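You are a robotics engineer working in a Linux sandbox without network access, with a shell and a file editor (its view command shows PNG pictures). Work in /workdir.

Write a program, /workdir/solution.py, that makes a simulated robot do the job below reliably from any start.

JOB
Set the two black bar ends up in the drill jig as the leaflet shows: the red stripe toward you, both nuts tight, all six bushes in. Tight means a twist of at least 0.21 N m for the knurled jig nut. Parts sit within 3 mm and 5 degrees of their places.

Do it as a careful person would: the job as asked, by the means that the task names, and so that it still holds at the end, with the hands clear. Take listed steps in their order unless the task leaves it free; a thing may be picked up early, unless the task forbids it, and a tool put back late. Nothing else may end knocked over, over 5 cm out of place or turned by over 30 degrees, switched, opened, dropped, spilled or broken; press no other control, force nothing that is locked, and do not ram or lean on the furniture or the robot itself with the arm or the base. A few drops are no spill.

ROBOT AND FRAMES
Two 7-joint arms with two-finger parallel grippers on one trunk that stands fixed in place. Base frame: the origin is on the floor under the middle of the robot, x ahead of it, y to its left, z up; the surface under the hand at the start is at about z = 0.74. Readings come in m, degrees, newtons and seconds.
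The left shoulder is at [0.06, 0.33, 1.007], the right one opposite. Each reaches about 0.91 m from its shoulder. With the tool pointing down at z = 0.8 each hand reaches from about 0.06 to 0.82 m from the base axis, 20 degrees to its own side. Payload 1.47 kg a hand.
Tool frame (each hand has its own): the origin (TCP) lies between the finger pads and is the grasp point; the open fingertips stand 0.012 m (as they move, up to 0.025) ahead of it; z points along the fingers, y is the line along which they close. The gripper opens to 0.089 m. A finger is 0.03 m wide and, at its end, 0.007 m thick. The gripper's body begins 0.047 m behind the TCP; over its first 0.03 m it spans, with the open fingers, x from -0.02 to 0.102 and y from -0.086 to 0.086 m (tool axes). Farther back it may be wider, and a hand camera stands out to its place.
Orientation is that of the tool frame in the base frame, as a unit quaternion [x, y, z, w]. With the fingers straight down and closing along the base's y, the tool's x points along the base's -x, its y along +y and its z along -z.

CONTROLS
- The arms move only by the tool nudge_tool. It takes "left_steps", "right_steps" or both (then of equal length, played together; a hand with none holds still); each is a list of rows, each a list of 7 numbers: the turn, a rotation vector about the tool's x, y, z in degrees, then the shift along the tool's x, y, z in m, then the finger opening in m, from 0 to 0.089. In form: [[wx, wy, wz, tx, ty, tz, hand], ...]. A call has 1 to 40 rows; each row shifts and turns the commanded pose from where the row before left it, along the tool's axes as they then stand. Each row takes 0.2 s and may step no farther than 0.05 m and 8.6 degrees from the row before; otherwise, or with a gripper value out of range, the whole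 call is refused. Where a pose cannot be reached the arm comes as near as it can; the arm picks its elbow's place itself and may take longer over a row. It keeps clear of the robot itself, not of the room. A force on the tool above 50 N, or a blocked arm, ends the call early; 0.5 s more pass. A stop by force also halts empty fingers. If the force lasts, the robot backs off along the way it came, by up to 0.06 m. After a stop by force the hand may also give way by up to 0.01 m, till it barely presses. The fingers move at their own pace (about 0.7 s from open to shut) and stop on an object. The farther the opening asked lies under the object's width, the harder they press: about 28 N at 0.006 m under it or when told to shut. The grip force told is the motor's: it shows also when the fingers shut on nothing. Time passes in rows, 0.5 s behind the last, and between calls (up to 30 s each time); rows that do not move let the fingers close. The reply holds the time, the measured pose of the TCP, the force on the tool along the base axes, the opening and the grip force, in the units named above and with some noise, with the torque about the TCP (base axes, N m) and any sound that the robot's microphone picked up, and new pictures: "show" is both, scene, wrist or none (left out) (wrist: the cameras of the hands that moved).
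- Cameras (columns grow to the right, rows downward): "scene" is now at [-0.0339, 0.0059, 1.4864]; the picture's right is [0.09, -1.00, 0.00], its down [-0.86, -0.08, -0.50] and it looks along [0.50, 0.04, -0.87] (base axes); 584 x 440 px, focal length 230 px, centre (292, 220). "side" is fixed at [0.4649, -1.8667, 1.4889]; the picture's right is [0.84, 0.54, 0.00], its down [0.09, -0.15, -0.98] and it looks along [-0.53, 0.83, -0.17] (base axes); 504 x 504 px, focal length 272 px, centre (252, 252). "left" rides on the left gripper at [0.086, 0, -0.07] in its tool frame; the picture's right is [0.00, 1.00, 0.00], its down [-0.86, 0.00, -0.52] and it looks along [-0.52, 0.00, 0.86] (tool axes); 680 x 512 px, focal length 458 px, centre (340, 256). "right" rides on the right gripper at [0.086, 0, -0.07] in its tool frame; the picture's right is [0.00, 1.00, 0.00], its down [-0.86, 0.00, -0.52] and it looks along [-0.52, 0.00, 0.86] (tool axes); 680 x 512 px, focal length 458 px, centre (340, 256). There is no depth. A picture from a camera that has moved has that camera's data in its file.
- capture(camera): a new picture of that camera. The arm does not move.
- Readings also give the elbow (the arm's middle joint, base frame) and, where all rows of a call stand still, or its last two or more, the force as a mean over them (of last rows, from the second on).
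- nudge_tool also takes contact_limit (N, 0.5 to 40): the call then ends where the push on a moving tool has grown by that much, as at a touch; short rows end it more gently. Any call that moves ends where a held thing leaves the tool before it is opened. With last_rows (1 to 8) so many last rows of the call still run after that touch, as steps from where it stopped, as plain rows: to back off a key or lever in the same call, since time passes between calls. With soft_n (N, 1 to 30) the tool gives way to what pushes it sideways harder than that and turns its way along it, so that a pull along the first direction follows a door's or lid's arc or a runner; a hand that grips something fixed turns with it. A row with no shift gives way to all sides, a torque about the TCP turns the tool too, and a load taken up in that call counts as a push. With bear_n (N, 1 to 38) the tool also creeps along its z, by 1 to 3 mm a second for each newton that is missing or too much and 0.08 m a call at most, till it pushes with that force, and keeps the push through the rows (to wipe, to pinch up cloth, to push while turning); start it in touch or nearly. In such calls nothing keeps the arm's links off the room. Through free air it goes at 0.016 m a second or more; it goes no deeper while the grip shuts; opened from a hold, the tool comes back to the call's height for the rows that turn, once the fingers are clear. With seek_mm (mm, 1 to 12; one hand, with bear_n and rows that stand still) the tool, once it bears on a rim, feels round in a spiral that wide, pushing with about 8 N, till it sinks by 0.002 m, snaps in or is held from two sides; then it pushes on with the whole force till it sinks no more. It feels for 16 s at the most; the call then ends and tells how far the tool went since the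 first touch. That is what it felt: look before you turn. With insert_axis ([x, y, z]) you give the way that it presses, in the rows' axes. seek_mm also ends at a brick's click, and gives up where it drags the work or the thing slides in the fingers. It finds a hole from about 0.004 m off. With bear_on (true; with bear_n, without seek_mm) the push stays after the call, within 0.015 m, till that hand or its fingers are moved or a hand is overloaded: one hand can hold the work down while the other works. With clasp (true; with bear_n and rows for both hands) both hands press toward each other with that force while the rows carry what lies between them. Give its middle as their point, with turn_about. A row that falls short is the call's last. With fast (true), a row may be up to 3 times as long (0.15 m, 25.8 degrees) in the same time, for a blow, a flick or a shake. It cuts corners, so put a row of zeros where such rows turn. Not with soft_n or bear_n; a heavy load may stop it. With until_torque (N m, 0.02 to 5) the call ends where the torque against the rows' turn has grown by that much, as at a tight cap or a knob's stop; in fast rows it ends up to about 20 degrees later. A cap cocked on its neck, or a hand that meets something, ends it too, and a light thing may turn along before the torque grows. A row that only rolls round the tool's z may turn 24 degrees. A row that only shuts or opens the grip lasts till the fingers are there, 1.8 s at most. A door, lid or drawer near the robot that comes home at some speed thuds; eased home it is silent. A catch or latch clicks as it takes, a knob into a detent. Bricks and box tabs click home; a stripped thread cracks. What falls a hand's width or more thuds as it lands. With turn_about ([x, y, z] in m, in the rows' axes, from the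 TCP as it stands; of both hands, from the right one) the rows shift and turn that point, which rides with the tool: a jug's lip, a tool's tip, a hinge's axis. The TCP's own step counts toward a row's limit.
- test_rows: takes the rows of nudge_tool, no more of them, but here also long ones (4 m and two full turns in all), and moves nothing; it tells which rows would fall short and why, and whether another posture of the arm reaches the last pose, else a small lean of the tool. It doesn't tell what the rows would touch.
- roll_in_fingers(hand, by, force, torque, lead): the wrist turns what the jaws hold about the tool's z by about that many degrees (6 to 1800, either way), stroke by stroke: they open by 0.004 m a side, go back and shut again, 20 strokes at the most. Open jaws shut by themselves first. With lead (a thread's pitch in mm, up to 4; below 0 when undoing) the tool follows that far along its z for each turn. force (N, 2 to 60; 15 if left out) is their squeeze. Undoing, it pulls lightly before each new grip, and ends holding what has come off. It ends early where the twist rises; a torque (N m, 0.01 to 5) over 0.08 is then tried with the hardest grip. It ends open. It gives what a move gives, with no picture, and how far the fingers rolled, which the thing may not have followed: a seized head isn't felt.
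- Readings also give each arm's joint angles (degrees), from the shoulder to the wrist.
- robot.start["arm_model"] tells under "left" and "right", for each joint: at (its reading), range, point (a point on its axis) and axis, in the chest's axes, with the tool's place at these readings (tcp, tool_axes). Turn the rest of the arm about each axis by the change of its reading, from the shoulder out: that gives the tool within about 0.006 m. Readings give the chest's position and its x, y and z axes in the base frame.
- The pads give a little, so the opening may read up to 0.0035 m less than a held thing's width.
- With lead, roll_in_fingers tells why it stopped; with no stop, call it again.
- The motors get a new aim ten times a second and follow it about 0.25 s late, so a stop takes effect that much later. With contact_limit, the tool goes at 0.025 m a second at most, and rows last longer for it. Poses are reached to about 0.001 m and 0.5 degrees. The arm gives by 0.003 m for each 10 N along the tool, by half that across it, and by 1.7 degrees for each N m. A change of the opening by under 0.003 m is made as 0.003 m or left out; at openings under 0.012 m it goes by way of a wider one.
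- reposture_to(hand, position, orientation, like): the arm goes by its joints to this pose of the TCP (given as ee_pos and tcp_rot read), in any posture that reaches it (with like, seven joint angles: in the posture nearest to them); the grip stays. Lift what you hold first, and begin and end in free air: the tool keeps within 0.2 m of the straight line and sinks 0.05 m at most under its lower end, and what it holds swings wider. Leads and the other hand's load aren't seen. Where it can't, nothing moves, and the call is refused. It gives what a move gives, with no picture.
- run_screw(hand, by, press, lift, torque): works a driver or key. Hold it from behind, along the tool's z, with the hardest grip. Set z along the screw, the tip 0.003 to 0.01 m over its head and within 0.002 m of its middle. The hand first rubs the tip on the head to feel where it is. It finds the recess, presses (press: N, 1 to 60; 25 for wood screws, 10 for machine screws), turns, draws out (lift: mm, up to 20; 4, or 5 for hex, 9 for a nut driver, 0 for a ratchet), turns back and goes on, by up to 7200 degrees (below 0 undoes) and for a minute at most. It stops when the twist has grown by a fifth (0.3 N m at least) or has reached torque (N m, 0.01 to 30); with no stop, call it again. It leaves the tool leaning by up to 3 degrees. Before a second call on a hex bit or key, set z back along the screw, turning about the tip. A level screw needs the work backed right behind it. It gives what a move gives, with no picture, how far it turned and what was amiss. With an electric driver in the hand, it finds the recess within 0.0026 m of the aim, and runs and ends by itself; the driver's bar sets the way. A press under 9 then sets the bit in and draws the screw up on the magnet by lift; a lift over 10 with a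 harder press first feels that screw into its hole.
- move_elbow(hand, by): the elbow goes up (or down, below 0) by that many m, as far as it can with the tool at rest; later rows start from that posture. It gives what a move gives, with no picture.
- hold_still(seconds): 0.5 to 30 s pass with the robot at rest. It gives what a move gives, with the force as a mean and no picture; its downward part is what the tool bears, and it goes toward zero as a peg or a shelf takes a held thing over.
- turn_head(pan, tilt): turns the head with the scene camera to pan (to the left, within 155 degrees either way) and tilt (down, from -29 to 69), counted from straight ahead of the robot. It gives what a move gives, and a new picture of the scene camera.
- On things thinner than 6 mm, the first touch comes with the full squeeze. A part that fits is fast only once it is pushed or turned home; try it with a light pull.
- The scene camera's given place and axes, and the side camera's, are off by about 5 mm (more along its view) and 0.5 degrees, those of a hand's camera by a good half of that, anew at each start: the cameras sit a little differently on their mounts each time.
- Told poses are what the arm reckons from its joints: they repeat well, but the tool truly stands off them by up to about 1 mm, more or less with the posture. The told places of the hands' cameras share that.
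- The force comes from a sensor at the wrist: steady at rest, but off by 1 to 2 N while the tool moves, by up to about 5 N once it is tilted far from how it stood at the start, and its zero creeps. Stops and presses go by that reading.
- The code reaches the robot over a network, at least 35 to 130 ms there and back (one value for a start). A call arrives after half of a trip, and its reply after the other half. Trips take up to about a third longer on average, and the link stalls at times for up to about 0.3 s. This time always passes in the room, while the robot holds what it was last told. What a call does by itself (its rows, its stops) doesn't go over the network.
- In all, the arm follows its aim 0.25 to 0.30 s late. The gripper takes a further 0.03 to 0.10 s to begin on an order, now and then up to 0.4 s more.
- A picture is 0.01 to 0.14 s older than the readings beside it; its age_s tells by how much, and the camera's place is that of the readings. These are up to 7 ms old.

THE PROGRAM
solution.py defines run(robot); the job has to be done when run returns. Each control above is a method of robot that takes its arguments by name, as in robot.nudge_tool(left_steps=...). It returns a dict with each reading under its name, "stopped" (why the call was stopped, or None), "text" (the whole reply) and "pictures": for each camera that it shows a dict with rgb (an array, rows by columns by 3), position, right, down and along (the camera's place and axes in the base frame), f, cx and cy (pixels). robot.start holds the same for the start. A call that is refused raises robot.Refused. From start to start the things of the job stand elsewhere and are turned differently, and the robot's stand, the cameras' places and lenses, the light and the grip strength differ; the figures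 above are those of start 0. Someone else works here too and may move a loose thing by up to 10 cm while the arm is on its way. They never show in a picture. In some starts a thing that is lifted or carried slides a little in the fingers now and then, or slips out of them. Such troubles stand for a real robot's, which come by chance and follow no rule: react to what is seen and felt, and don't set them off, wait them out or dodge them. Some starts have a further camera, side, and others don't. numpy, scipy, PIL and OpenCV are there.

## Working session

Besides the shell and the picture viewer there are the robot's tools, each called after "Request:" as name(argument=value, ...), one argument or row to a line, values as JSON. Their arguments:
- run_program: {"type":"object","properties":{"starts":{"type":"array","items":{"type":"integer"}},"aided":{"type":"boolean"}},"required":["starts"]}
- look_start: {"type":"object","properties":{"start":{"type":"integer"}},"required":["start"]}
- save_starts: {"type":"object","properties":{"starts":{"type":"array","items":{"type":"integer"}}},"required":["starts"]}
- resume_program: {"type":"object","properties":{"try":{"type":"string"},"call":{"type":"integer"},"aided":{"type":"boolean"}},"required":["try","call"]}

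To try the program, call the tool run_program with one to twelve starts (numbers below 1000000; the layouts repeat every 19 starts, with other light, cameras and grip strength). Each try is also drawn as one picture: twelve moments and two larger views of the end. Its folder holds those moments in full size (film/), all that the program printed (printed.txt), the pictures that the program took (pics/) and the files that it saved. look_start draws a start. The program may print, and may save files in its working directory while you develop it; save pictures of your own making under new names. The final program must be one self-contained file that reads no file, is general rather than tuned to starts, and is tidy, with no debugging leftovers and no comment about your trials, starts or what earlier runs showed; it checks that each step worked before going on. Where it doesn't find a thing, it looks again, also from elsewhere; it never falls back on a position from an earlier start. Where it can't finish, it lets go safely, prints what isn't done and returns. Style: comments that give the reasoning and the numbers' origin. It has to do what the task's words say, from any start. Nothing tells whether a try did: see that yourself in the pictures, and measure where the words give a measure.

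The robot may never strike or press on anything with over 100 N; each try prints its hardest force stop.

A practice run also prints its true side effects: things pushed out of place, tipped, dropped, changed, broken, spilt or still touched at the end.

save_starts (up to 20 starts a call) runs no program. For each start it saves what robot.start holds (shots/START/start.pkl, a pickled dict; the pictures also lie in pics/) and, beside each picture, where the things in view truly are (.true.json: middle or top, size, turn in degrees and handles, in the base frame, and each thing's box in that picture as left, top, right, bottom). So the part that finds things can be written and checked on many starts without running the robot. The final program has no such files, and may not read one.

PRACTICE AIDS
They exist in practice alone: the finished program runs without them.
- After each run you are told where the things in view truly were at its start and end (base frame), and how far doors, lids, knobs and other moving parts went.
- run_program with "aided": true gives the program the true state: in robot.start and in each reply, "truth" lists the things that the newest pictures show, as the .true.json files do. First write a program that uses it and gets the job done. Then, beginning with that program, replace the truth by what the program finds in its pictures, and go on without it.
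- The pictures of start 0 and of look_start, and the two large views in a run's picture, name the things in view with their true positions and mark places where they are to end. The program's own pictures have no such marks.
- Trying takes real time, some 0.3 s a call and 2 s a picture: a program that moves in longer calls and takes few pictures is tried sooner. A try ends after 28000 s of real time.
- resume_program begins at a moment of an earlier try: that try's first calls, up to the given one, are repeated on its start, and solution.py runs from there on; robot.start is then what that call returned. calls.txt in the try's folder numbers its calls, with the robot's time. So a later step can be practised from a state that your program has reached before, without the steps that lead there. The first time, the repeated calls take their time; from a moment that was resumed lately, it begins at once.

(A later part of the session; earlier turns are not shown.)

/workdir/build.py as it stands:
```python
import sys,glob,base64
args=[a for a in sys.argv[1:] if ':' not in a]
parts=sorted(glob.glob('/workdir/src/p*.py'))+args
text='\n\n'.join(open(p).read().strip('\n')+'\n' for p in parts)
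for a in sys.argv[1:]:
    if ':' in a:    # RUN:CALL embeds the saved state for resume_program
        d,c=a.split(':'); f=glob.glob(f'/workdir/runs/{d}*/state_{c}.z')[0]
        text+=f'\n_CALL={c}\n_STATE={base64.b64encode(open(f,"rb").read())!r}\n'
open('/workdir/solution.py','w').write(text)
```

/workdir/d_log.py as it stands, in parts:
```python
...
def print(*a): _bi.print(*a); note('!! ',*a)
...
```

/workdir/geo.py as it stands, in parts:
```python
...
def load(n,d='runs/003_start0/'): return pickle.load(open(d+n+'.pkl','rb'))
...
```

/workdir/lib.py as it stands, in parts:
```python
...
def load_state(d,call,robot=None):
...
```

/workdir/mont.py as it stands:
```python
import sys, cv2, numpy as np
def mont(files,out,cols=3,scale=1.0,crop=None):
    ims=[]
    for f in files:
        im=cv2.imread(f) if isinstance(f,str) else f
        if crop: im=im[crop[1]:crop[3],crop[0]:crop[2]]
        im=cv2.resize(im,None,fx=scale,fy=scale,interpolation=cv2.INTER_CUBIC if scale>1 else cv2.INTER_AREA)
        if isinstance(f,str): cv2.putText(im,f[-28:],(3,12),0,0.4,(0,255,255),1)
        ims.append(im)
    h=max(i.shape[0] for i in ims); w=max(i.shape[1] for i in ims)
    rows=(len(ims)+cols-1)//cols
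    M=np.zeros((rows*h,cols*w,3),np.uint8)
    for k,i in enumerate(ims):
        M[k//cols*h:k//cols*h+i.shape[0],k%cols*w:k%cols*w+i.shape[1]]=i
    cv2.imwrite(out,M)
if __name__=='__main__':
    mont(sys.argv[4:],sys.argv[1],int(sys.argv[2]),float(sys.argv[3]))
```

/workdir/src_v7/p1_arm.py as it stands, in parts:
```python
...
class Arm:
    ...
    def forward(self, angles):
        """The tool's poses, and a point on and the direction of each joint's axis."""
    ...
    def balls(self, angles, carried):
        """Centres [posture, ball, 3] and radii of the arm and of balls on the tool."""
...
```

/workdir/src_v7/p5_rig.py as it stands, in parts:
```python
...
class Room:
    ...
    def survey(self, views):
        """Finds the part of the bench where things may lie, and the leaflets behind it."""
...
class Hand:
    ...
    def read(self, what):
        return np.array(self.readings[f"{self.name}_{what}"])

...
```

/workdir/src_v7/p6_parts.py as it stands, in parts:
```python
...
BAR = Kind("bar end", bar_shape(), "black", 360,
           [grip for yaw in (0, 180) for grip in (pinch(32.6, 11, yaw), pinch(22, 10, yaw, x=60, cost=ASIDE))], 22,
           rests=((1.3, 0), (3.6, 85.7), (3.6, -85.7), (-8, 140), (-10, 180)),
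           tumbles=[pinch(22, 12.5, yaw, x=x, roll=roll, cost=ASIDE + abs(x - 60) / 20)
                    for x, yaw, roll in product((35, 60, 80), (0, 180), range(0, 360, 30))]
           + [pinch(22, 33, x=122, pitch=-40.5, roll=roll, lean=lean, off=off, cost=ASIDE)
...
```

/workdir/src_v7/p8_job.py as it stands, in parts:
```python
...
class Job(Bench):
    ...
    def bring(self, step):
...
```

View /workdir/v/a.png

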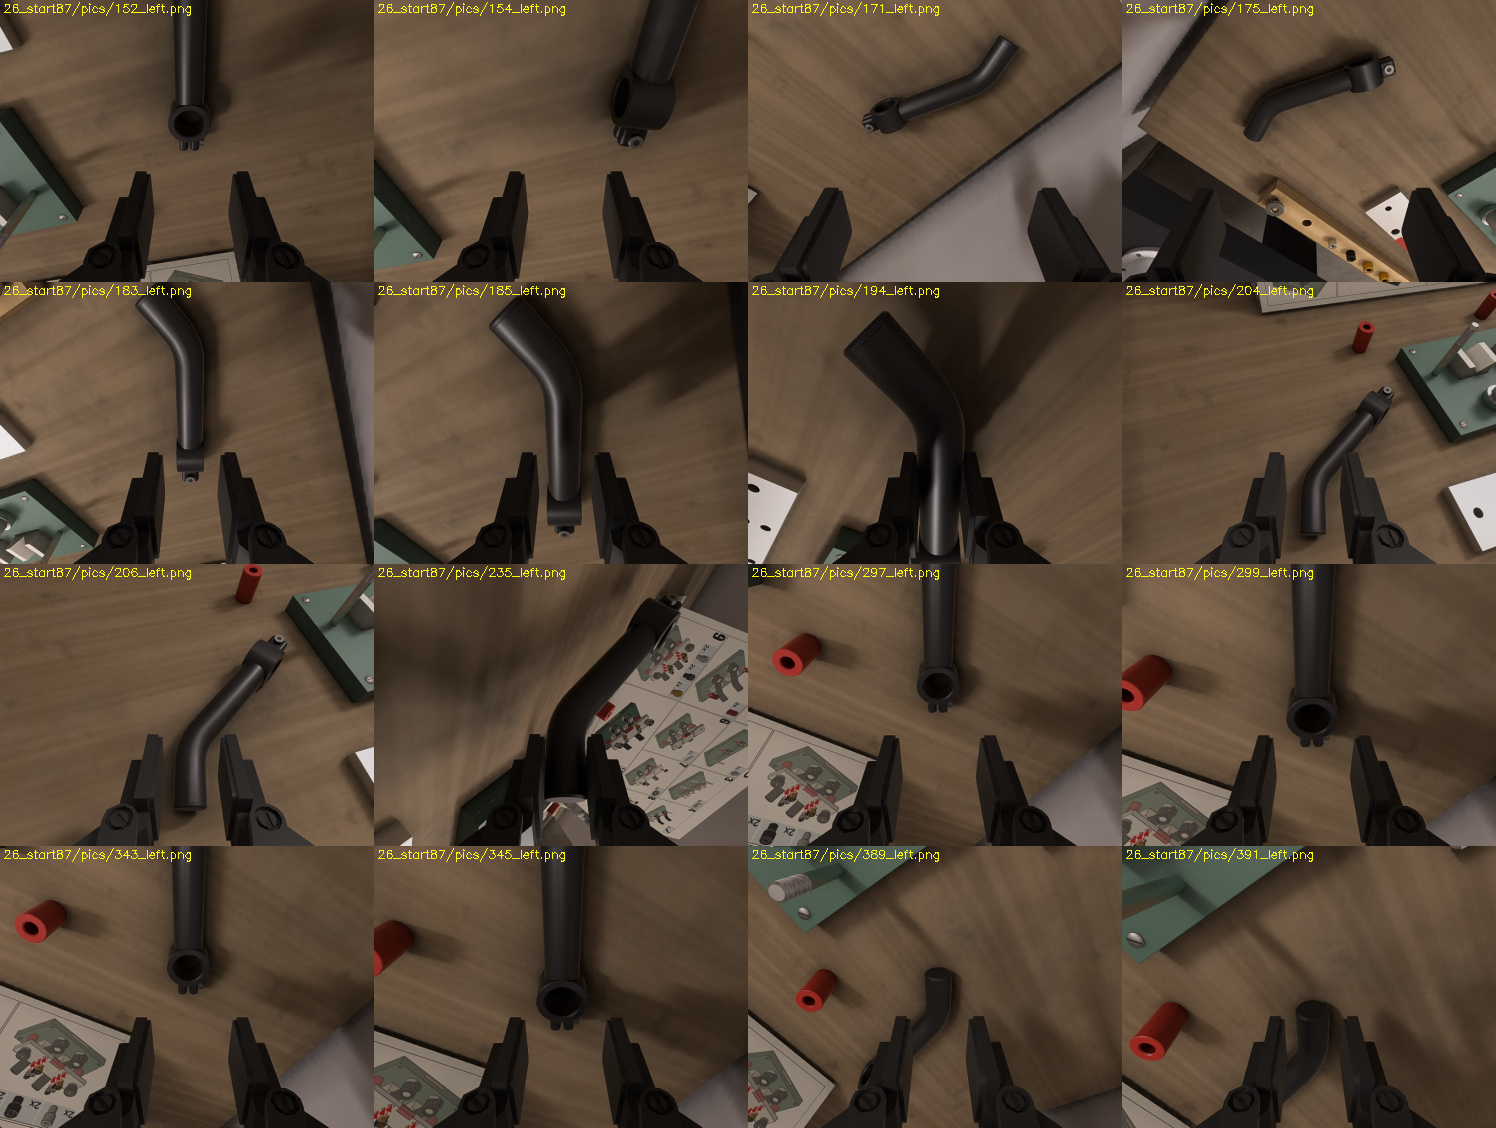

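Request:
run_program(
  starts=[87],
)

```text
start 87: the program ran to its end; ended at 1243 s after 541 calls; force stops 0; side effects: none; picture: runs/027_start87/film.png
truly, at the start (base frame, m): jig bridge plate middle [0.421, 0.103, 0.746], turned -93.0 degrees; jig spigot middle [0.336, 0.252, 0.77], turned -90.0 degrees; jig saddle middle [0.537, 0.214, 0.754], turned 46.0 degrees; black bar end middle [0.486, 0.318, 0.763], turned 164.0 degrees; jig sleeve middle [0.648, 0.199, 0.757], turned -133.0 degrees; thick washer middle [0.336, 0.307, 0.772], turned -90.0 degrees; large drill bush middle [0.337, 0.122, 0.762], turned -90.0 degrees; middle drill bush middle [0.337, 0.162, 0.762], turned -90.0 degrees; small drill bush middle [0.336, 0.202, 0.762], turned -90.0 degrees; jig saddle middle [0.68, 0.089, 0.754], turned -119.0 degrees; black bar end middle [0.521, -0.222, 0.763], turned -177.0 degrees; jig sleeve middle [0.665, -0.018, 0.757], turned -149.0 degrees; large drill bush middle [0.337, 0.082, 0.762], turned -90.0 degrees; middle drill bush middle [0.337, 0.042, 0.762], turned -90.0 degrees; small drill bush middle [0.337, 0.002, 0.762], turned -90.0 degrees; knurled jig nut middle [0.526, -0.094, 0.748], turned 112.0 degrees
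truly, at the end (base frame, m): jig bridge plate middle [0.572, 0.06, 0.801], turned -90.0 degrees; jig spigot middle [0.52, 0.095, 0.768], turned -120.0 degrees; jig saddle middle [0.572, 0.095, 0.766], turned 90.0 degrees; black bar end middle [0.576, 0.095, 0.794], turned 0.0 degrees; thick washer middle [0.572, 0.142, 0.809], turned -118.0 degrees; large drill bush middle [0.555, 0.095, 0.807], turned -134.0 degrees; middle drill bush middle [0.573, 0.095, 0.807], turned -135.0 degrees; small drill bush middle [0.591, 0.095, 0.807], turned -45.0 degrees; jig spigot middle [0.52, 0.025, 0.768], turned -60.0 degrees; jig saddle middle [0.572, 0.026, 0.766], turned -90.0 degrees; black bar end middle [0.576, 0.026, 0.794], turned 0.0 degrees; jig sleeve middle [0.572, -0.022, 0.777], turned -175.0 degrees; thick washer middle [0.573, -0.022, 0.809], turned -60.0 degrees; large drill bush middle [0.555, 0.025, 0.807], turned -45.0 degrees; middle drill bush middle [0.573, 0.026, 0.807], turned -45.0 degrees; small drill bush middle [0.591, 0.025, 0.807], turned -45.0 degrees
Trying to put in the right saddle: the saddle isn't where it was.
Trying to put in the right large bush: the large bush has left the fingers.
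```

```bash
cd /workdir && cat t24.py | head -40; cat t29.py; cat runs/026_start87/pics/204_left.json; cat > solution.py <<'E'
import pickle
def run(robot):
    s={k:v for k,v in robot.start.items() if k!='pictures'}
    pickle.dump(s,open('s.pkl','wb'))
    print({k:s[k] for k in ('stopped','left_joint angles','left_ee_pos','left_elbow')})
E
```

```text
from t22 import *
from t2 import J,play
def from_pics(run):
    i=int(run.split('start')[1])%19; P=pics(run); job=J(Fake(i)); cams={h.name:h.camera for h in job.hands}
    for c in cams.values(): c.wood=None
    job.V=[mkview(p,cams[p['hand']]) for p in P[:10]]; job.start_views=job.V[:2]; job.V[0].colour; job.V[1].colour
    job.survey(0); job.left.travel(tool_pose(.45,.1,.94,180)); job.P=P; job.cams=cams; return job
def resurvey(job,lo,hi,attempt=1):
    P=[p for p in job.P if lo<=p['n']<=hi]
    job.overview=lambda a:[mkview(p,job.cams[p['hand']]) for p in P if tool(p)[2,3]>1.05]
    job.close_views=lambda spot,h:[mkview(p,job.cams[p['hand']]) for p in P if abs(tool(p)[2,3]-h)<.003 and np.linalg.norm((tool(p)[:3,3]-spot)[:2])<.03][:4]
    job.survey(attempt); del job.overview,job.close_views
def save(job,name):
    j=dict(job.__dict__)
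    for k in ('V','P','start_views','cams'): j.pop(k,None)
    G={k:v for k,v in globals().items() if isinstance(v,(Kind,Shape,type)) and k not in ('kind','run')}
    G.update({'step%d'%i:s for i,s in enumerate(STEPS)}); G.update({'shape '+s.kind.name:s.kind.shape for s in STEPS}); ids={id(v):k for k,v in G.items()}
    class Pk(pickle.Pickler):
        def persistent_id(s,o): return ids.get(id(o))
    os.makedirs('st',exist_ok=True); Pk(open(f'st/{name}.pkl','wb')).dump(j)
def load(name):
    G={k:v for k,v in globals().items() if isinstance(v,(Kind,Shape,type)) and k not in ('kind','run')}
    G.update({'step%d'%i:s for i,s in enumerate(STEPS)}); G.update({'shape '+s.kind.name:s.kind.shape for s in STEPS})
    class U(pickle.Unpickler):
        def persistent_load(s,k): return G[k]
    job=J.__new__(J); job.__dict__.update(U(open(f'st/{name}.pkl','rb')).load()); return job
if __name__=='__main__':
    for run,kind,lo,hi,name in (('019_start62',BAR,219,255,'62a'),('019_start62',BAR,390,424,'62b'),('019_start58',PLATE,247,254,'58'),('019_start69',SMALL,970,985,'69')):
        if name not in sys.argv[1:]: continue
        job=from_pics(run); play(job,kind); job.fallen={kind} if kind is not PLATE else set(); resurvey(job,lo,hi); save(job,name)
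        for p in job.parts:
            if p.kind is kind: print(name,p,(p.frame[:3,3]*1e3).round(1),p.frame[2,:3].round(3),'yaw',round(yaw_of(p.frame),1),'low',round(lowest(p.shape,p.frame)*1e3,1))
        job.line=''
        try: job.bring(job.todo[0]); print('ok',job.line)
        except Trouble as e: print('FAIL',e,job.line)
# bar ends lying on their side anywhere
from t26 import *
import t26
def case2(n):
    rng=np.random.default_rng(n); L=n%19; job=load(f'L{L}_bar'); job.line=''; job.clear_the_way(); job.line=''
    if rng.random()<.5: job.bring(job.todo[0]); del job.todo[0]
    part=max((p for p in job.parts if p.kind is BAR),key=lambda p:p.frame[1,3]); F0=part.frame; mid=BAR.shape.skin.mean(0)
    O=job.obstacles(part,job.jig.frame,1); pts=cKDTree(O[O[:,2]<BENCH+.035][:,:2])
    for _ in range(5000):
        rest=BAR.rests[rng.integers(1,3)]; a=rng.uniform(0,6.3); c=apply(F0,mid)+rng.uniform(0,.12)*np.r_[np.cos(a),np.sin(a),0]
        F=pose(yaw=rng.uniform(0,360))@BAR.stances(rest,BENCH,360)[0]; F=shifted(F,(c-apply(F,mid))*(1,1,0)); sk=apply(F,BAR.shape.skin)
        ij=((sk-MAP[0,0])[:,:2]/CELL).round().astype(int)
        if (ij>=0).all() and (ij<job.room.area.shape).all() and job.room.area[ij[:,0],ij[:,1]].all() and pts.query(sk[:,:2])[0].min()>.002: break
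    part.frame=F
    for o in job.parts:
        if o.kind is BAR and o is not part: o.kind=Kind('x',o.shape,'metal',360,[],0)
    job.line=''; job.about='%d L%d %s (%d,%d) yaw %d gap %.0f'%(n,L,rest,*(part.skin.mean(0)[:2]*1e3),yaw_of(F),pts.query(part.skin[:,:2])[0].min()*1e3)
    return job,part
t26.case=case2
if __name__=='__main__':
    a=sys.argv[1:]
    for n in (range(*map(int,a[0].split(':'))) if ':' in a[0] else map(int,a)): trial(n)
{"position": [0.4485, 0.3616, 0.9675], "right": [-0.3298, -0.9389, 0.0983], "down": [-0.843, 0.246, -0.4783], "along": [0.425, -0.2406, -0.8727], "f": 457.6, "cx": 340.0, "cy": 256.0, "age_s": 0.019}
```

Request:
resume_program(
  try="026_start87",
  call=180,
)

```text
start 87: the program ran to its end; ended at 364 s after 0 calls; force stops 0; side effects: dj bar end is still touched; pressed on wallx+ with the arm or base; picture: runs/028_start87/film.png
truly, at the start (base frame, m): jig bridge plate middle [0.421, 0.103, 0.746], turned -93.0 degrees; jig spigot middle [0.336, 0.252, 0.77], turned -90.0 degrees; jig saddle middle [0.537, 0.214, 0.754], turned 46.0 degrees; black bar end middle [0.486, 0.318, 0.763], turned 164.0 degrees; jig sleeve middle [0.648, 0.199, 0.757], turned -133.0 degrees; thick washer middle [0.336, 0.307, 0.772], turned -90.0 degrees; large drill bush middle [0.337, 0.122, 0.762], turned -90.0 degrees; middle drill bush middle [0.337, 0.162, 0.762], turned -90.0 degrees; small drill bush middle [0.336, 0.202, 0.762], turned -90.0 degrees; jig saddle middle [0.68, 0.089, 0.754], turned -119.0 degrees; black bar end middle [0.521, -0.222, 0.763], turned -177.0 degrees; jig sleeve middle [0.665, -0.018, 0.757], turned -149.0 degrees; large drill bush middle [0.337, 0.082, 0.762], turned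 -90.0 degrees; middle drill bush middle [0.337, 0.042, 0.762], turned -90.0 degrees; small drill bush middle [0.337, 0.002, 0.762], turned -90.0 degrees; knurled jig nut middle [0.526, -0.094, 0.748], turned 112.0 degrees
truly, at the end (base frame, m): jig bridge plate middle [0.421, 0.103, 0.746], turned -93.0 degrees; jig spigot middle [0.52, 0.095, 0.768], turned -120.0 degrees; jig saddle middle [0.572, 0.096, 0.766], turned 90.0 degrees; black bar end middle [0.507, 0.267, 0.894], turned 119.0 degrees; jig sleeve middle [0.648, 0.199, 0.757], turned -133.0 degrees; thick washer middle [0.336, 0.307, 0.772], turned -90.0 degrees; large drill bush middle [0.337, 0.122, 0.762], turned -90.0 degrees; middle drill bush middle [0.337, 0.162, 0.762], turned -90.0 degrees; small drill bush middle [0.336, 0.201, 0.762], turned -90.0 degrees; jig spigot middle [0.52, 0.025, 0.768], turned -58.0 degrees; jig saddle middle [0.572, 0.025, 0.766], turned -90.0 degrees; black bar end middle [0.521, -0.222, 0.763], turned -177.0 degrees; jig sleeve middle [0.665, -0.018, 0.757], turned -149.0 degrees; thick washer middle [0.338, -0.103, 0.772], turned -90.0 degrees; large drill bush middle [0.337, 0.082, 0.762], turned -90.0 degrees; middle drill bush middle [0.337, 0.042, 0.762], turned -90.0 degrees
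{'stopped': 'stopped (left hand): the arm was blocked (forearm on something outside); the commanded pose is now the measured one', 'left_joint angles': [15.2, -24.8, -21.8, 161.8, 118.5, 21.7, -137.7], 'left_ee_pos': [0.4563, 0.3282, 0.9099], 'left_elbow': [-0.0109, 0.3689, 1.2931]}
```

```bash
cd /workdir && ls runs/027_start87/state* | tr '\n' ' '; cat > t31.py <<'E'
from lib import *
st=sorted(int(f.split('_')[-1][:-2]) for f in glob.glob('runs/027_start87/state_*.z'))
job=load_state('027_start87',st[3]); h=job.left
print('wall',job.room.wall,'limits',np.degrees(h.arm.limits).T, job.todo[0])
s=pickle.load(open('runs/028_start87/s.pkl','rb')); print(s['text'][:1200])
q=np.radians(s['left_joint angles'])
c,r=h.balls(q[None],.03)
for i in range(14): print(i,c[0,i],r[i],'gap %.1f'%((job.room.wall-c[0,i,1]-r[i])*1e3))
T,P,A=h.arm.forward(q[None]); print(P[0]);print(A[0])
E
python3 t31.py
```

```text
runs/027_start87/state_127.z runs/027_start87/state_150.z runs/027_start87/state_181.z runs/027_start87/state_204.z runs/027_start87/state_229.z runs/027_start87/state_254.z runs/027_start87/state_279.z runs/027_start87/state_301.z runs/027_start87/state_322.z runs/027_start87/state_347.z runs/027_start87/state_362.z runs/027_start87/state_377.z runs/027_start87/state_390.z runs/027_start87/state_40.z runs/027_start87/state_411.z runs/027_start87/state_432.z runs/027_start87/state_455.z runs/027_start87/state_477.z runs/027_start87/state_498.z runs/027_start87/state_65.z runs/027_start87/state_86.z wall 0.5010000000000009 limits [[-175. -116. -175.   -3. -175.  -95. -175.]
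 [ 175.  118.  175.  181.  175.  178.  175.]] put in the left bar end
time: 363.5
left_ee_pos: [0.4563, 0.3282, 0.9099]
left_tcp_rot: [0.862, -0.134, 0.471, 0.128]
left_force: [-0.5, 0.4, -0.7]
left_ft_torque: [-0.01, 0.01, -0.03]
left_width: 0.0221
left_gripper_force: 22.6
left_joint angles: [15.2, -24.8, -21.8, 161.8, 118.5, 21.7, -137.7]
left_elbow: [-0.0109, 0.3689, 1.2931]
right_ee_pos: [0.2995, -0.4218, 1.1493]
right_tcp_rot: [-0.501, 0.866, 0.0, -0.001]
right_force: [0.3, 0.6, -0.2]
right_ft_torque: [-0.1, 0.04, 0.0]
right_width: 0.0887
right_gripper_force: 0.0
right_joint angles: [-22.0, -39.5, 1.0, 120.5, 0.4, 99.0, 98.7]
right_elbow: [-0.0749, -0.274, 1.266]
the left forearm leant on something, up to 59 N
chest position: [-0.0002, -0.0015, 1.0071]
chest axes: [[1.0, 0.0, 0.0003], [0.0, 1.0, 0.0017], [-0.0003, -0.0017, 1.0]]
hardest press of base, trunk or arm so far: 59 N
stops so far: 2
stopped (left hand): the arm was blocked (forearm on something outside); the commanded pose is now the measured one
0 [0.06   0.33   1.0071] 0.09 gap 81.0
1 [0.0401 0.3976 1.0869] 0.065 gap 38.4
2 [-0.0231  0.3526  1.1933] 0.06 gap 88.4
3 [-0.0084  0.3399  1.2982] 0.06 gap 101.1
4 [-0.0166  0.4383  1.2826] 0.06 gap 2.7
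5 [0.0415 0.4413 1.3349] 0.06 gap -0.3
6 [0.1067 0.3767 1.2776] 0.065 gap 59.3
7 [0.1669 0.3712 1.2109] 0.055 gap 74.8
8 [0.2623 0.3994 1.1699] 0.055 gap 46.6
9 [0.3122 0.3981 1.1205] 0.055 gap 47.9
10 [0.2683 0.3539 1.0845] 0.052 gap 95.1
11 [0.2595 0.4101 1.034 ] 0.052 gap 38.9
12 [0.3166 0.3917 1.003 ] 0.046 gap 63.3
13 [0.3569 0.3687 0.9257] 0.028 gap 104.3
[[ 0.06    0.33    1.0071]
 [ 0.06    0.33    1.0071]
 [-0.0587  0.3622  1.2731]
 [-0.0108  0.3694  1.2935]
 [ 0.2756  0.3613  1.0905]
 [ 0.2756  0.3613  1.0905]
 [ 0.34    0.3813  0.9874]]
[[ 0.      0.     -1.    ]
 [ 0.2618  0.9651  0.    ]
 [ 0.4048 -0.1098 -0.9078]
 [-0.0823  0.9843 -0.1558]
 [-0.6691  0.0613  0.7407]
 [-0.6098 -0.6148 -0.5001]
 [-0.7787  0.3477  0.5223]]
```

```bash
cd /workdir && ls runs/028_start87/film runs/028_start87/pics | head -40; python3 -c "
import cv2
im=cv2.imread('runs/028_start87/film.png')[600:,:640]; cv2.imwrite('v/a.png',cv2.resize(im[80:330,330:600],None,fx=3,fy=3,interpolation=cv2.INTER_CUBIC))"
```

```text
runs/028_start87/film:
00_0s.png
01_18s.png
02_48s.png
03_73s.png
04_91s.png
05_111s.png
06_132s.png
07_159s.png
08_191s.png
09_243s.png
10_319s.png
11_364s.pngls: cannot access 'runs/028_start87/pics': No such file or directory
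```

```bash
cd /workdir && cat > e_res.py <<'E'
def _work87(self):
    for h in self.hands: h.aim=h.tool; h.opening=float(h.read('width'))
    self.left.at_work,self.right.at_work=True,False; self.hand=self.left
    self.fallen.add(BAR); self.survey(1)
    try: self.bring(self.todo[0])
    except Trouble as e: print(e)
Job.work=_work87
E
python3 build.py d_log.py e_res.py 027_start87:127
```

```text
(no output)
```

Request:
resume_program(
  try="026_start87",
  call=129,
)

```text
start 87: the program ran to its end; ended at 388 s after 54 calls; force stops 0; side effects: none; picture: runs/029_start87/film.png
truly, at the start (base frame, m): jig bridge plate middle [0.421, 0.103, 0.746], turned -93.0 degrees; jig spigot middle [0.336, 0.252, 0.77], turned -90.0 degrees; jig saddle middle [0.537, 0.214, 0.754], turned 46.0 degrees; black bar end middle [0.486, 0.318, 0.763], turned 164.0 degrees; jig sleeve middle [0.648, 0.199, 0.757], turned -133.0 degrees; thick washer middle [0.336, 0.307, 0.772], turned -90.0 degrees; large drill bush middle [0.337, 0.122, 0.762], turned -90.0 degrees; middle drill bush middle [0.337, 0.162, 0.762], turned -90.0 degrees; small drill bush middle [0.336, 0.202, 0.762], turned -90.0 degrees; jig saddle middle [0.68, 0.089, 0.754], turned -119.0 degrees; black bar end middle [0.521, -0.222, 0.763], turned -177.0 degrees; jig sleeve middle [0.665, -0.018, 0.757], turned -149.0 degrees; large drill bush middle [0.337, 0.082, 0.762], turned -90.0 degrees; middle drill bush middle [0.337, 0.042, 0.762], turned -90.0 degrees; small drill bush middle [0.337, 0.002, 0.762], turned -90.0 degrees; knurled jig nut middle [0.526, -0.094, 0.748], turned 112.0 degrees
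truly, at the end (base frame, m): jig bridge plate middle [0.421, 0.103, 0.746], turned -93.0 degrees; jig spigot middle [0.52, 0.095, 0.768], turned -120.0 degrees; jig saddle middle [0.572, 0.096, 0.766], turned 90.0 degrees; black bar end middle [0.503, 0.368, 0.755], turned 154.0 degrees; jig sleeve middle [0.648, 0.199, 0.757], turned -133.0 degrees; thick washer middle [0.336, 0.307, 0.772], turned -90.0 degrees; large drill bush middle [0.337, 0.122, 0.762], turned -90.0 degrees; middle drill bush middle [0.337, 0.162, 0.762], turned -90.0 degrees; small drill bush middle [0.336, 0.201, 0.762], turned -90.0 degrees; jig spigot middle [0.52, 0.025, 0.768], turned -58.0 degrees; jig saddle middle [0.572, 0.025, 0.766], turned -90.0 degrees; black bar end middle [0.521, -0.222, 0.763], turned -177.0 degrees; jig sleeve middle [0.665, -0.018, 0.757], turned -149.0 degrees; thick washer middle [0.338, -0.103, 0.772], turned -90.0 degrees; large drill bush middle [0.337, 0.082, 0.762], turned -90.0 degrees; middle drill bush middle [0.337, 0.042, 0.762], turned -90.0 degrees
the bar end was hemmed in, and has been dragged out
```

```bash
cd /workdir && grep -v '^  f' runs/029_start87/log.txt | grep -v nudge | cut -c1-260 | head -70
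```

```text
== survey
   c129 l repos  t231 [ 470.1  300.7 1080.2] F [-0.4 -0.1 -0.2] w88.4 q [ -44.  -17.   36.  112.   20.   84. -102.] like [ -49.  -18.   40.  112.   21.   84. -103.]  
   c131 l repos  t234 [ 469.6   80.8 1080.2] F [-0.5  0.  -0.1] w88.4 q [-37.  -8.  60. 104.  16.  77. -70.] like [-37.  -8.  60. 104.  17.  77. -70.]  
   c133 l repos  t240 [ 469.9  -49.8 1079.8] F [-0.1  0.  -0.1] w88.4 q [ 46.  25.   0.  64.  -7.  98. 135.] like [ 46.  25.   0.  64.  -7.  98. 135.]  
   c135 l repos  t243 [ 470.5  199.3 1079.8] F [ 0.2 -0.1 -0.1] w88.4 q [ 23.  -6.  -0. 105.  -9.  85. 114.] like [ 23.  -7.   0. 105.  -9.  85. 114.]  
   c138 l repos  t258 [467.5 374.6 919.5] F [-0.1 -0.2  0.3] w88.4 q [ -24.   -8.   17.  134.    3.   54. -144.] like [ -27.   -9.   20.  134.    4.   54. -144.]  
   c140 l repos  t261 [467.  374.3 919.4] F [-0.3 -0.1 -0.1] w88.4 q [-44. -10.  37. 134.   8.  54. -57.] like [-47. -11.  40. 134.   8.  55. -58.]  
   c142 l repos  t265 [467.2 374.3 919.9] F [-0.2  0.2  0.2] w88.4 q [-47. -11.  40. 134.   8.  54.  32.] like [-47. -11.  40. 134.   8.  55.  32.]  
   c144 l repos  t268 [ 380.   169.8 1049.8] F [-0.1  0.4 -0.5] w88.4 q [ 25. -24.   1. 126.   0.  77.  77.] like [ 27. -24.   0. 126.   0.  77.  77.]  
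   c145 l repos  t270 [467.3 375.2 919.6] F [-0.1  0.4  0. ] w88.4 q [-46. -10.  38. 134.   8.  55. 122.] like [-48. -11.  40. 134.   8.  55. 122.]  
   puzzled bar end 0.73 [468. 374. 755.] [-0.06 -1.    0.07]
   c148 l repos  t293 [ 379.8  169.9 1050.6] F [ 0.2  0.5 -0.5] w88.4 q [ 27. -24.  -0. 126.   0.  77.  57.] like [ 27. -24.   0. 126.   0.  77.  57.]  
   c149 l repos  t295 [ 420.2  300.  1500.1] F [ 0.  -0.2 -0.5] w88.4 q [-42. -25.  20.  64.  23.  90.  -9.] like [-41. -24.  20.  64.  22.  89.  -9.]  
   c150 r repos  t297 [557.1  61.6 939.8] F [0.3 0.2 0.2] w88.7 q [ 38.  34.  -0.  74.   0.  72. 135.] like [ 38.  34.   0.  74.   0.  72. 135.]  
   c152 r repos  t300 [558.5  59.9 940.1] F [0.2 0.3 0. ] w88.7 q [37. 34.  2. 74. -1. 72. 46.] like [38. 34.  0. 75.  0. 72. 45.]  
   c154 r repos  t304 [557.4  60.6 939.8] F [0.3 0.4 0. ] w88.7 q [ 38.  34.   1.  75.  -0.  72. -45.] like [ 38.  34.   0.  74.   0.  72. -45.]  
   c156 r repos  t307 [557.9  60.3 939.7] F [0. 1. 0.] w88.7 q [  35.   34.    4.   74.   -2.   72. -134.] like [  38.   34.    0.   74.    0.   72. -135.]  
   c159 r repos  t315 [ 524.6 -221.1  920.1] F [0.1 0.3 0. ] w88.7 q [ 19.   4.  -6. 120.   1.  56. 148.] like [ 13.   4.   0. 120.   0.  56. 148.]  
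   c161 r repos  t319 [ 524.1 -220.5  920. ] F [ 0.2  0.4 -0.1] w88.7 q [ 16.   4.  -3. 120.   0.  56.  58.] like [ 13.   4.   0. 120.   0.  56.  58.]  
   c163 r repos  t322 [ 524.  -220.6  920. ] F [ 0.   0.4 -0.1] w88.7 q [ 12.   4.   1. 120.  -0.  56. -32.] like [ 13.   4.   0. 120.   0.  56. -32.]  
   c165 r repos  t325 [ 524.1 -220.5  920.1] F [0.1 0.4 0. ] w88.7 q [   9.    4.    4.  120.   -0.   56. -121.] like [  13.    4.    0.  120.    0.   56. -122.]  
   puzzled bar end 0.62 [ 524. -220.  756.] [-0.03 -0.01  1.  ]
   stock [('bridge plate', [421, 104, 740]), ('sleeve', [649, 200, 740]), ('sleeve', [665, -17, 740]), ('nut', [526, -94, 740]), ('nut', [409, -158, 739]), ('bar end', [523, 366, 757], [-0.06, -1.0, 0.07]), ('bar end', [577, -217, 740])]
== move_aside bar end[523.3 365.8 756.7]
== drag_out bar end[523.3 365.8 756.7]
== reach_for bar end[523.3 365.8 756.7]
   c167 r repos  t361 [ 300. -420. 1150.] F [ 0.2  0.5 -0.1] w88.7 q [-22. -40.   1. 121.   0.  99.  99.] like [-21. -40.   0. 121.  -0.  99.  99.]  
   c169 l repos  t365 [381.1 385.4 909.8] F [-0.5  0.   0.1] w28.6 q [-30. -26.  19. 150.  10.  55.  -4.] like [-30. -26.  20. 150.  10.  55.  -4.]  
!!  the bar end was hemmed in, and has been dragged out
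   c180 l repos  t386 [ 379.4  169.6 1050.5] F [-0.6  0.   0.3] w28.9 q [ 26. -24.   1. 126.   0.  77.  -2.] like [ 27. -24.   0. 126.   0.  77.  -1.]  
   c181 l repos  t388 [ 420.   300.  1500.3] F [-0.1  0.6  0. ] w28.9 q [-42. -24.  20.  63.  23.  90.  -9.] like [-41. -24.  20.  64.  22.  89.  -9.]  
```

Request:
resume_program(
  try="026_start87",
  call=168,
)

```text
start 87: the program ran to its end; ended at 488 s after 52 calls; force stops 0; side effects: dj bar end is still touched; picture: runs/030_start87/film.png
truly, at the start (base frame, m): jig bridge plate middle [0.421, 0.103, 0.746], turned -93.0 degrees; jig spigot middle [0.336, 0.252, 0.77], turned -90.0 degrees; jig saddle middle [0.537, 0.214, 0.754], turned 46.0 degrees; black bar end middle [0.486, 0.318, 0.763], turned 164.0 degrees; jig sleeve middle [0.648, 0.199, 0.757], turned -133.0 degrees; thick washer middle [0.336, 0.307, 0.772], turned -90.0 degrees; large drill bush middle [0.337, 0.122, 0.762], turned -90.0 degrees; middle drill bush middle [0.337, 0.162, 0.762], turned -90.0 degrees; small drill bush middle [0.336, 0.202, 0.762], turned -90.0 degrees; jig saddle middle [0.68, 0.089, 0.754], turned -119.0 degrees; black bar end middle [0.521, -0.222, 0.763], turned -177.0 degrees; jig sleeve middle [0.665, -0.018, 0.757], turned -149.0 degrees; large drill bush middle [0.337, 0.082, 0.762], turned -90.0 degrees; middle drill bush middle [0.337, 0.042, 0.762], turned -90.0 degrees; small drill bush middle [0.337, 0.002, 0.762], turned -90.0 degrees; knurled jig nut middle [0.526, -0.094, 0.748], turned 112.0 degrees
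truly, at the end (base frame, m): jig bridge plate middle [0.421, 0.103, 0.746], turned -93.0 degrees; jig spigot middle [0.52, 0.095, 0.768], turned -120.0 degrees; jig saddle middle [0.572, 0.096, 0.766], turned 90.0 degrees; black bar end middle [0.51, 0.269, 0.896], turned 119.0 degrees; jig sleeve middle [0.648, 0.199, 0.757], turned -133.0 degrees; large drill bush middle [0.337, 0.122, 0.762], turned -90.0 degrees; middle drill bush middle [0.337, 0.162, 0.762], turned -90.0 degrees; small drill bush middle [0.336, 0.201, 0.762], turned -90.0 degrees; jig spigot middle [0.52, 0.025, 0.768], turned -58.0 degrees; jig saddle middle [0.572, 0.025, 0.766], turned -90.0 degrees; black bar end middle [0.521, -0.222, 0.763], turned -177.0 degrees; jig sleeve middle [0.665, -0.018, 0.757], turned -149.0 degrees; thick washer middle [0.338, -0.103, 0.772], turned -90.0 degrees; large drill bush middle [0.337, 0.082, 0.762], turned -90.0 degrees; middle drill bush middle [0.337, 0.042, 0.762], turned -90.0 degrees; small drill bush middle [0.337, 0.002, 0.762], turned -90.0 degrees
the left arm was stopped on its way: stopped (left hand): the arm was blocked (forearm on something outside); the commanded pose is now the measured one
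```

```bash
cd /workdir && grep -v '^  f' runs/030_start87/log.txt | sed -n '/stock/,$p' | cut -c1-260 | head -70
```

```text
   stock [('bridge plate', [421, 104, 740]), ('sleeve', [649, 200, 740]), ('sleeve', [665, -17, 740]), ('nut', [527, -94, 740]), ('nut', [410, -157, 739]), ('bar end', [560, 240, 757], [-0.06, -1.0, 0.07]), ('bar end', [577, -217, 740])]
== move_aside bar end[560.  239.8 756.8]
== reach_for bar end[560.  239.8 756.8]
   c165 r repos  t461 [ 299.8 -420.2 1150.2] F [0.1 0.8 0.2] w88.7 q [-22. -40.   1. 120.   0.  99.  99.] like [-21. -40.   0. 121.  -0.  99.  99.]  
   c166 l nudge2  t463 [ 419.9  299.8 1500.2] F [-0.1  0.1  0.3] w28.6 q3 20  
   c167 l repos  t465 [ 380.   169.6 1049.3] F [-0.1  0.2  0.1] w28.6 q [ 26. -24.   0. 126.   0.  77. -74.] like [ 27. -24.   0. 126.   0.  77. -74.]  
   c168 l repos  t468 [458.2 335.1 910. ] F [-0.3  0.3  0.4] w28.6 q [  13.  -24.  -22.  162.  120.   24. -140.] like [  12.  -24.  -20.  162.  120.   24. -139.]  
   c169 l nudge11 {'contact_limit': 6} t471 [461.3 344.7 858. ] F [-0.4  0.4  0.3] w28.6 q3 -24  
   c170 l nudge1 {'show': 'wrist'} t472 [461.2 344.4 858.1] F [-0.5  0.6  0.2] w28.6 q3 -24  
   c171 l nudge10 {'contact_limit': 6} t475 [458.8 338.6 809.2] F [-0.2  0.3  0.1] w28.6 q3 -25  
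   c172 l nudge1 {'show': 'wrist'} t476 [458.8 338.5 809.3] F [-0.2  0.2  0.3] w28.6 q3 -25  
   c173 l nudge1  t477 [458.7 338.7 808.1] F [-0.5  0.3  0.3] w28.6 q3 -25  
   c174 l nudge14 {'contact_limit': 6} t480 [457.6 335.4 767.4] F [-1.   0.5  1.1] w28.6 q3 -24  
   c175 l nudge2  t481 [457.6 334.5 767.1] F [-0.2  0.5  1.4] w22.1 q3 -24  
   c176 l nudge5  t483 [457.8 334.7 785. ] F [-0.1  0.4 -0.6] w22.1 q3 -24  
   c177 l nudge5  t484 [457.4 331.5 907.4] F [-0.4  0.3 -0.7] w22.1 q3 -22  {'hardest press of base, trunk or arm so far': '33 N'}
== put_down
   c178 l repos  t486 [457.8 329.9 909.6] F [-0.3  0.  -0.8] w22.1 q [  15.  -24.  -22.  162.  120.   22. -139.] like [ 27. -24.   0. 126.   0.  77. -15.] STOP stopped (left hand): the arm was blocked (forearm on something outside); the commanded pose is now t
!!  the left arm was stopped on its way: stopped (left hand): the arm was blocked (forearm on something outside); the commanded pose is now the measured one
   c179 l repos  t488 [458.4 329.8 910.1] F [-0.6  0.6 -0.8] w22.1 q [   9.  -24.  -16.  162.  117.   25. -135.] like [ 27. -24.   0. 126.   0.  77. -74.] STOP stopped (left hand): the arm was blocked (forearm on something outside); the commanded pose is now t
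```

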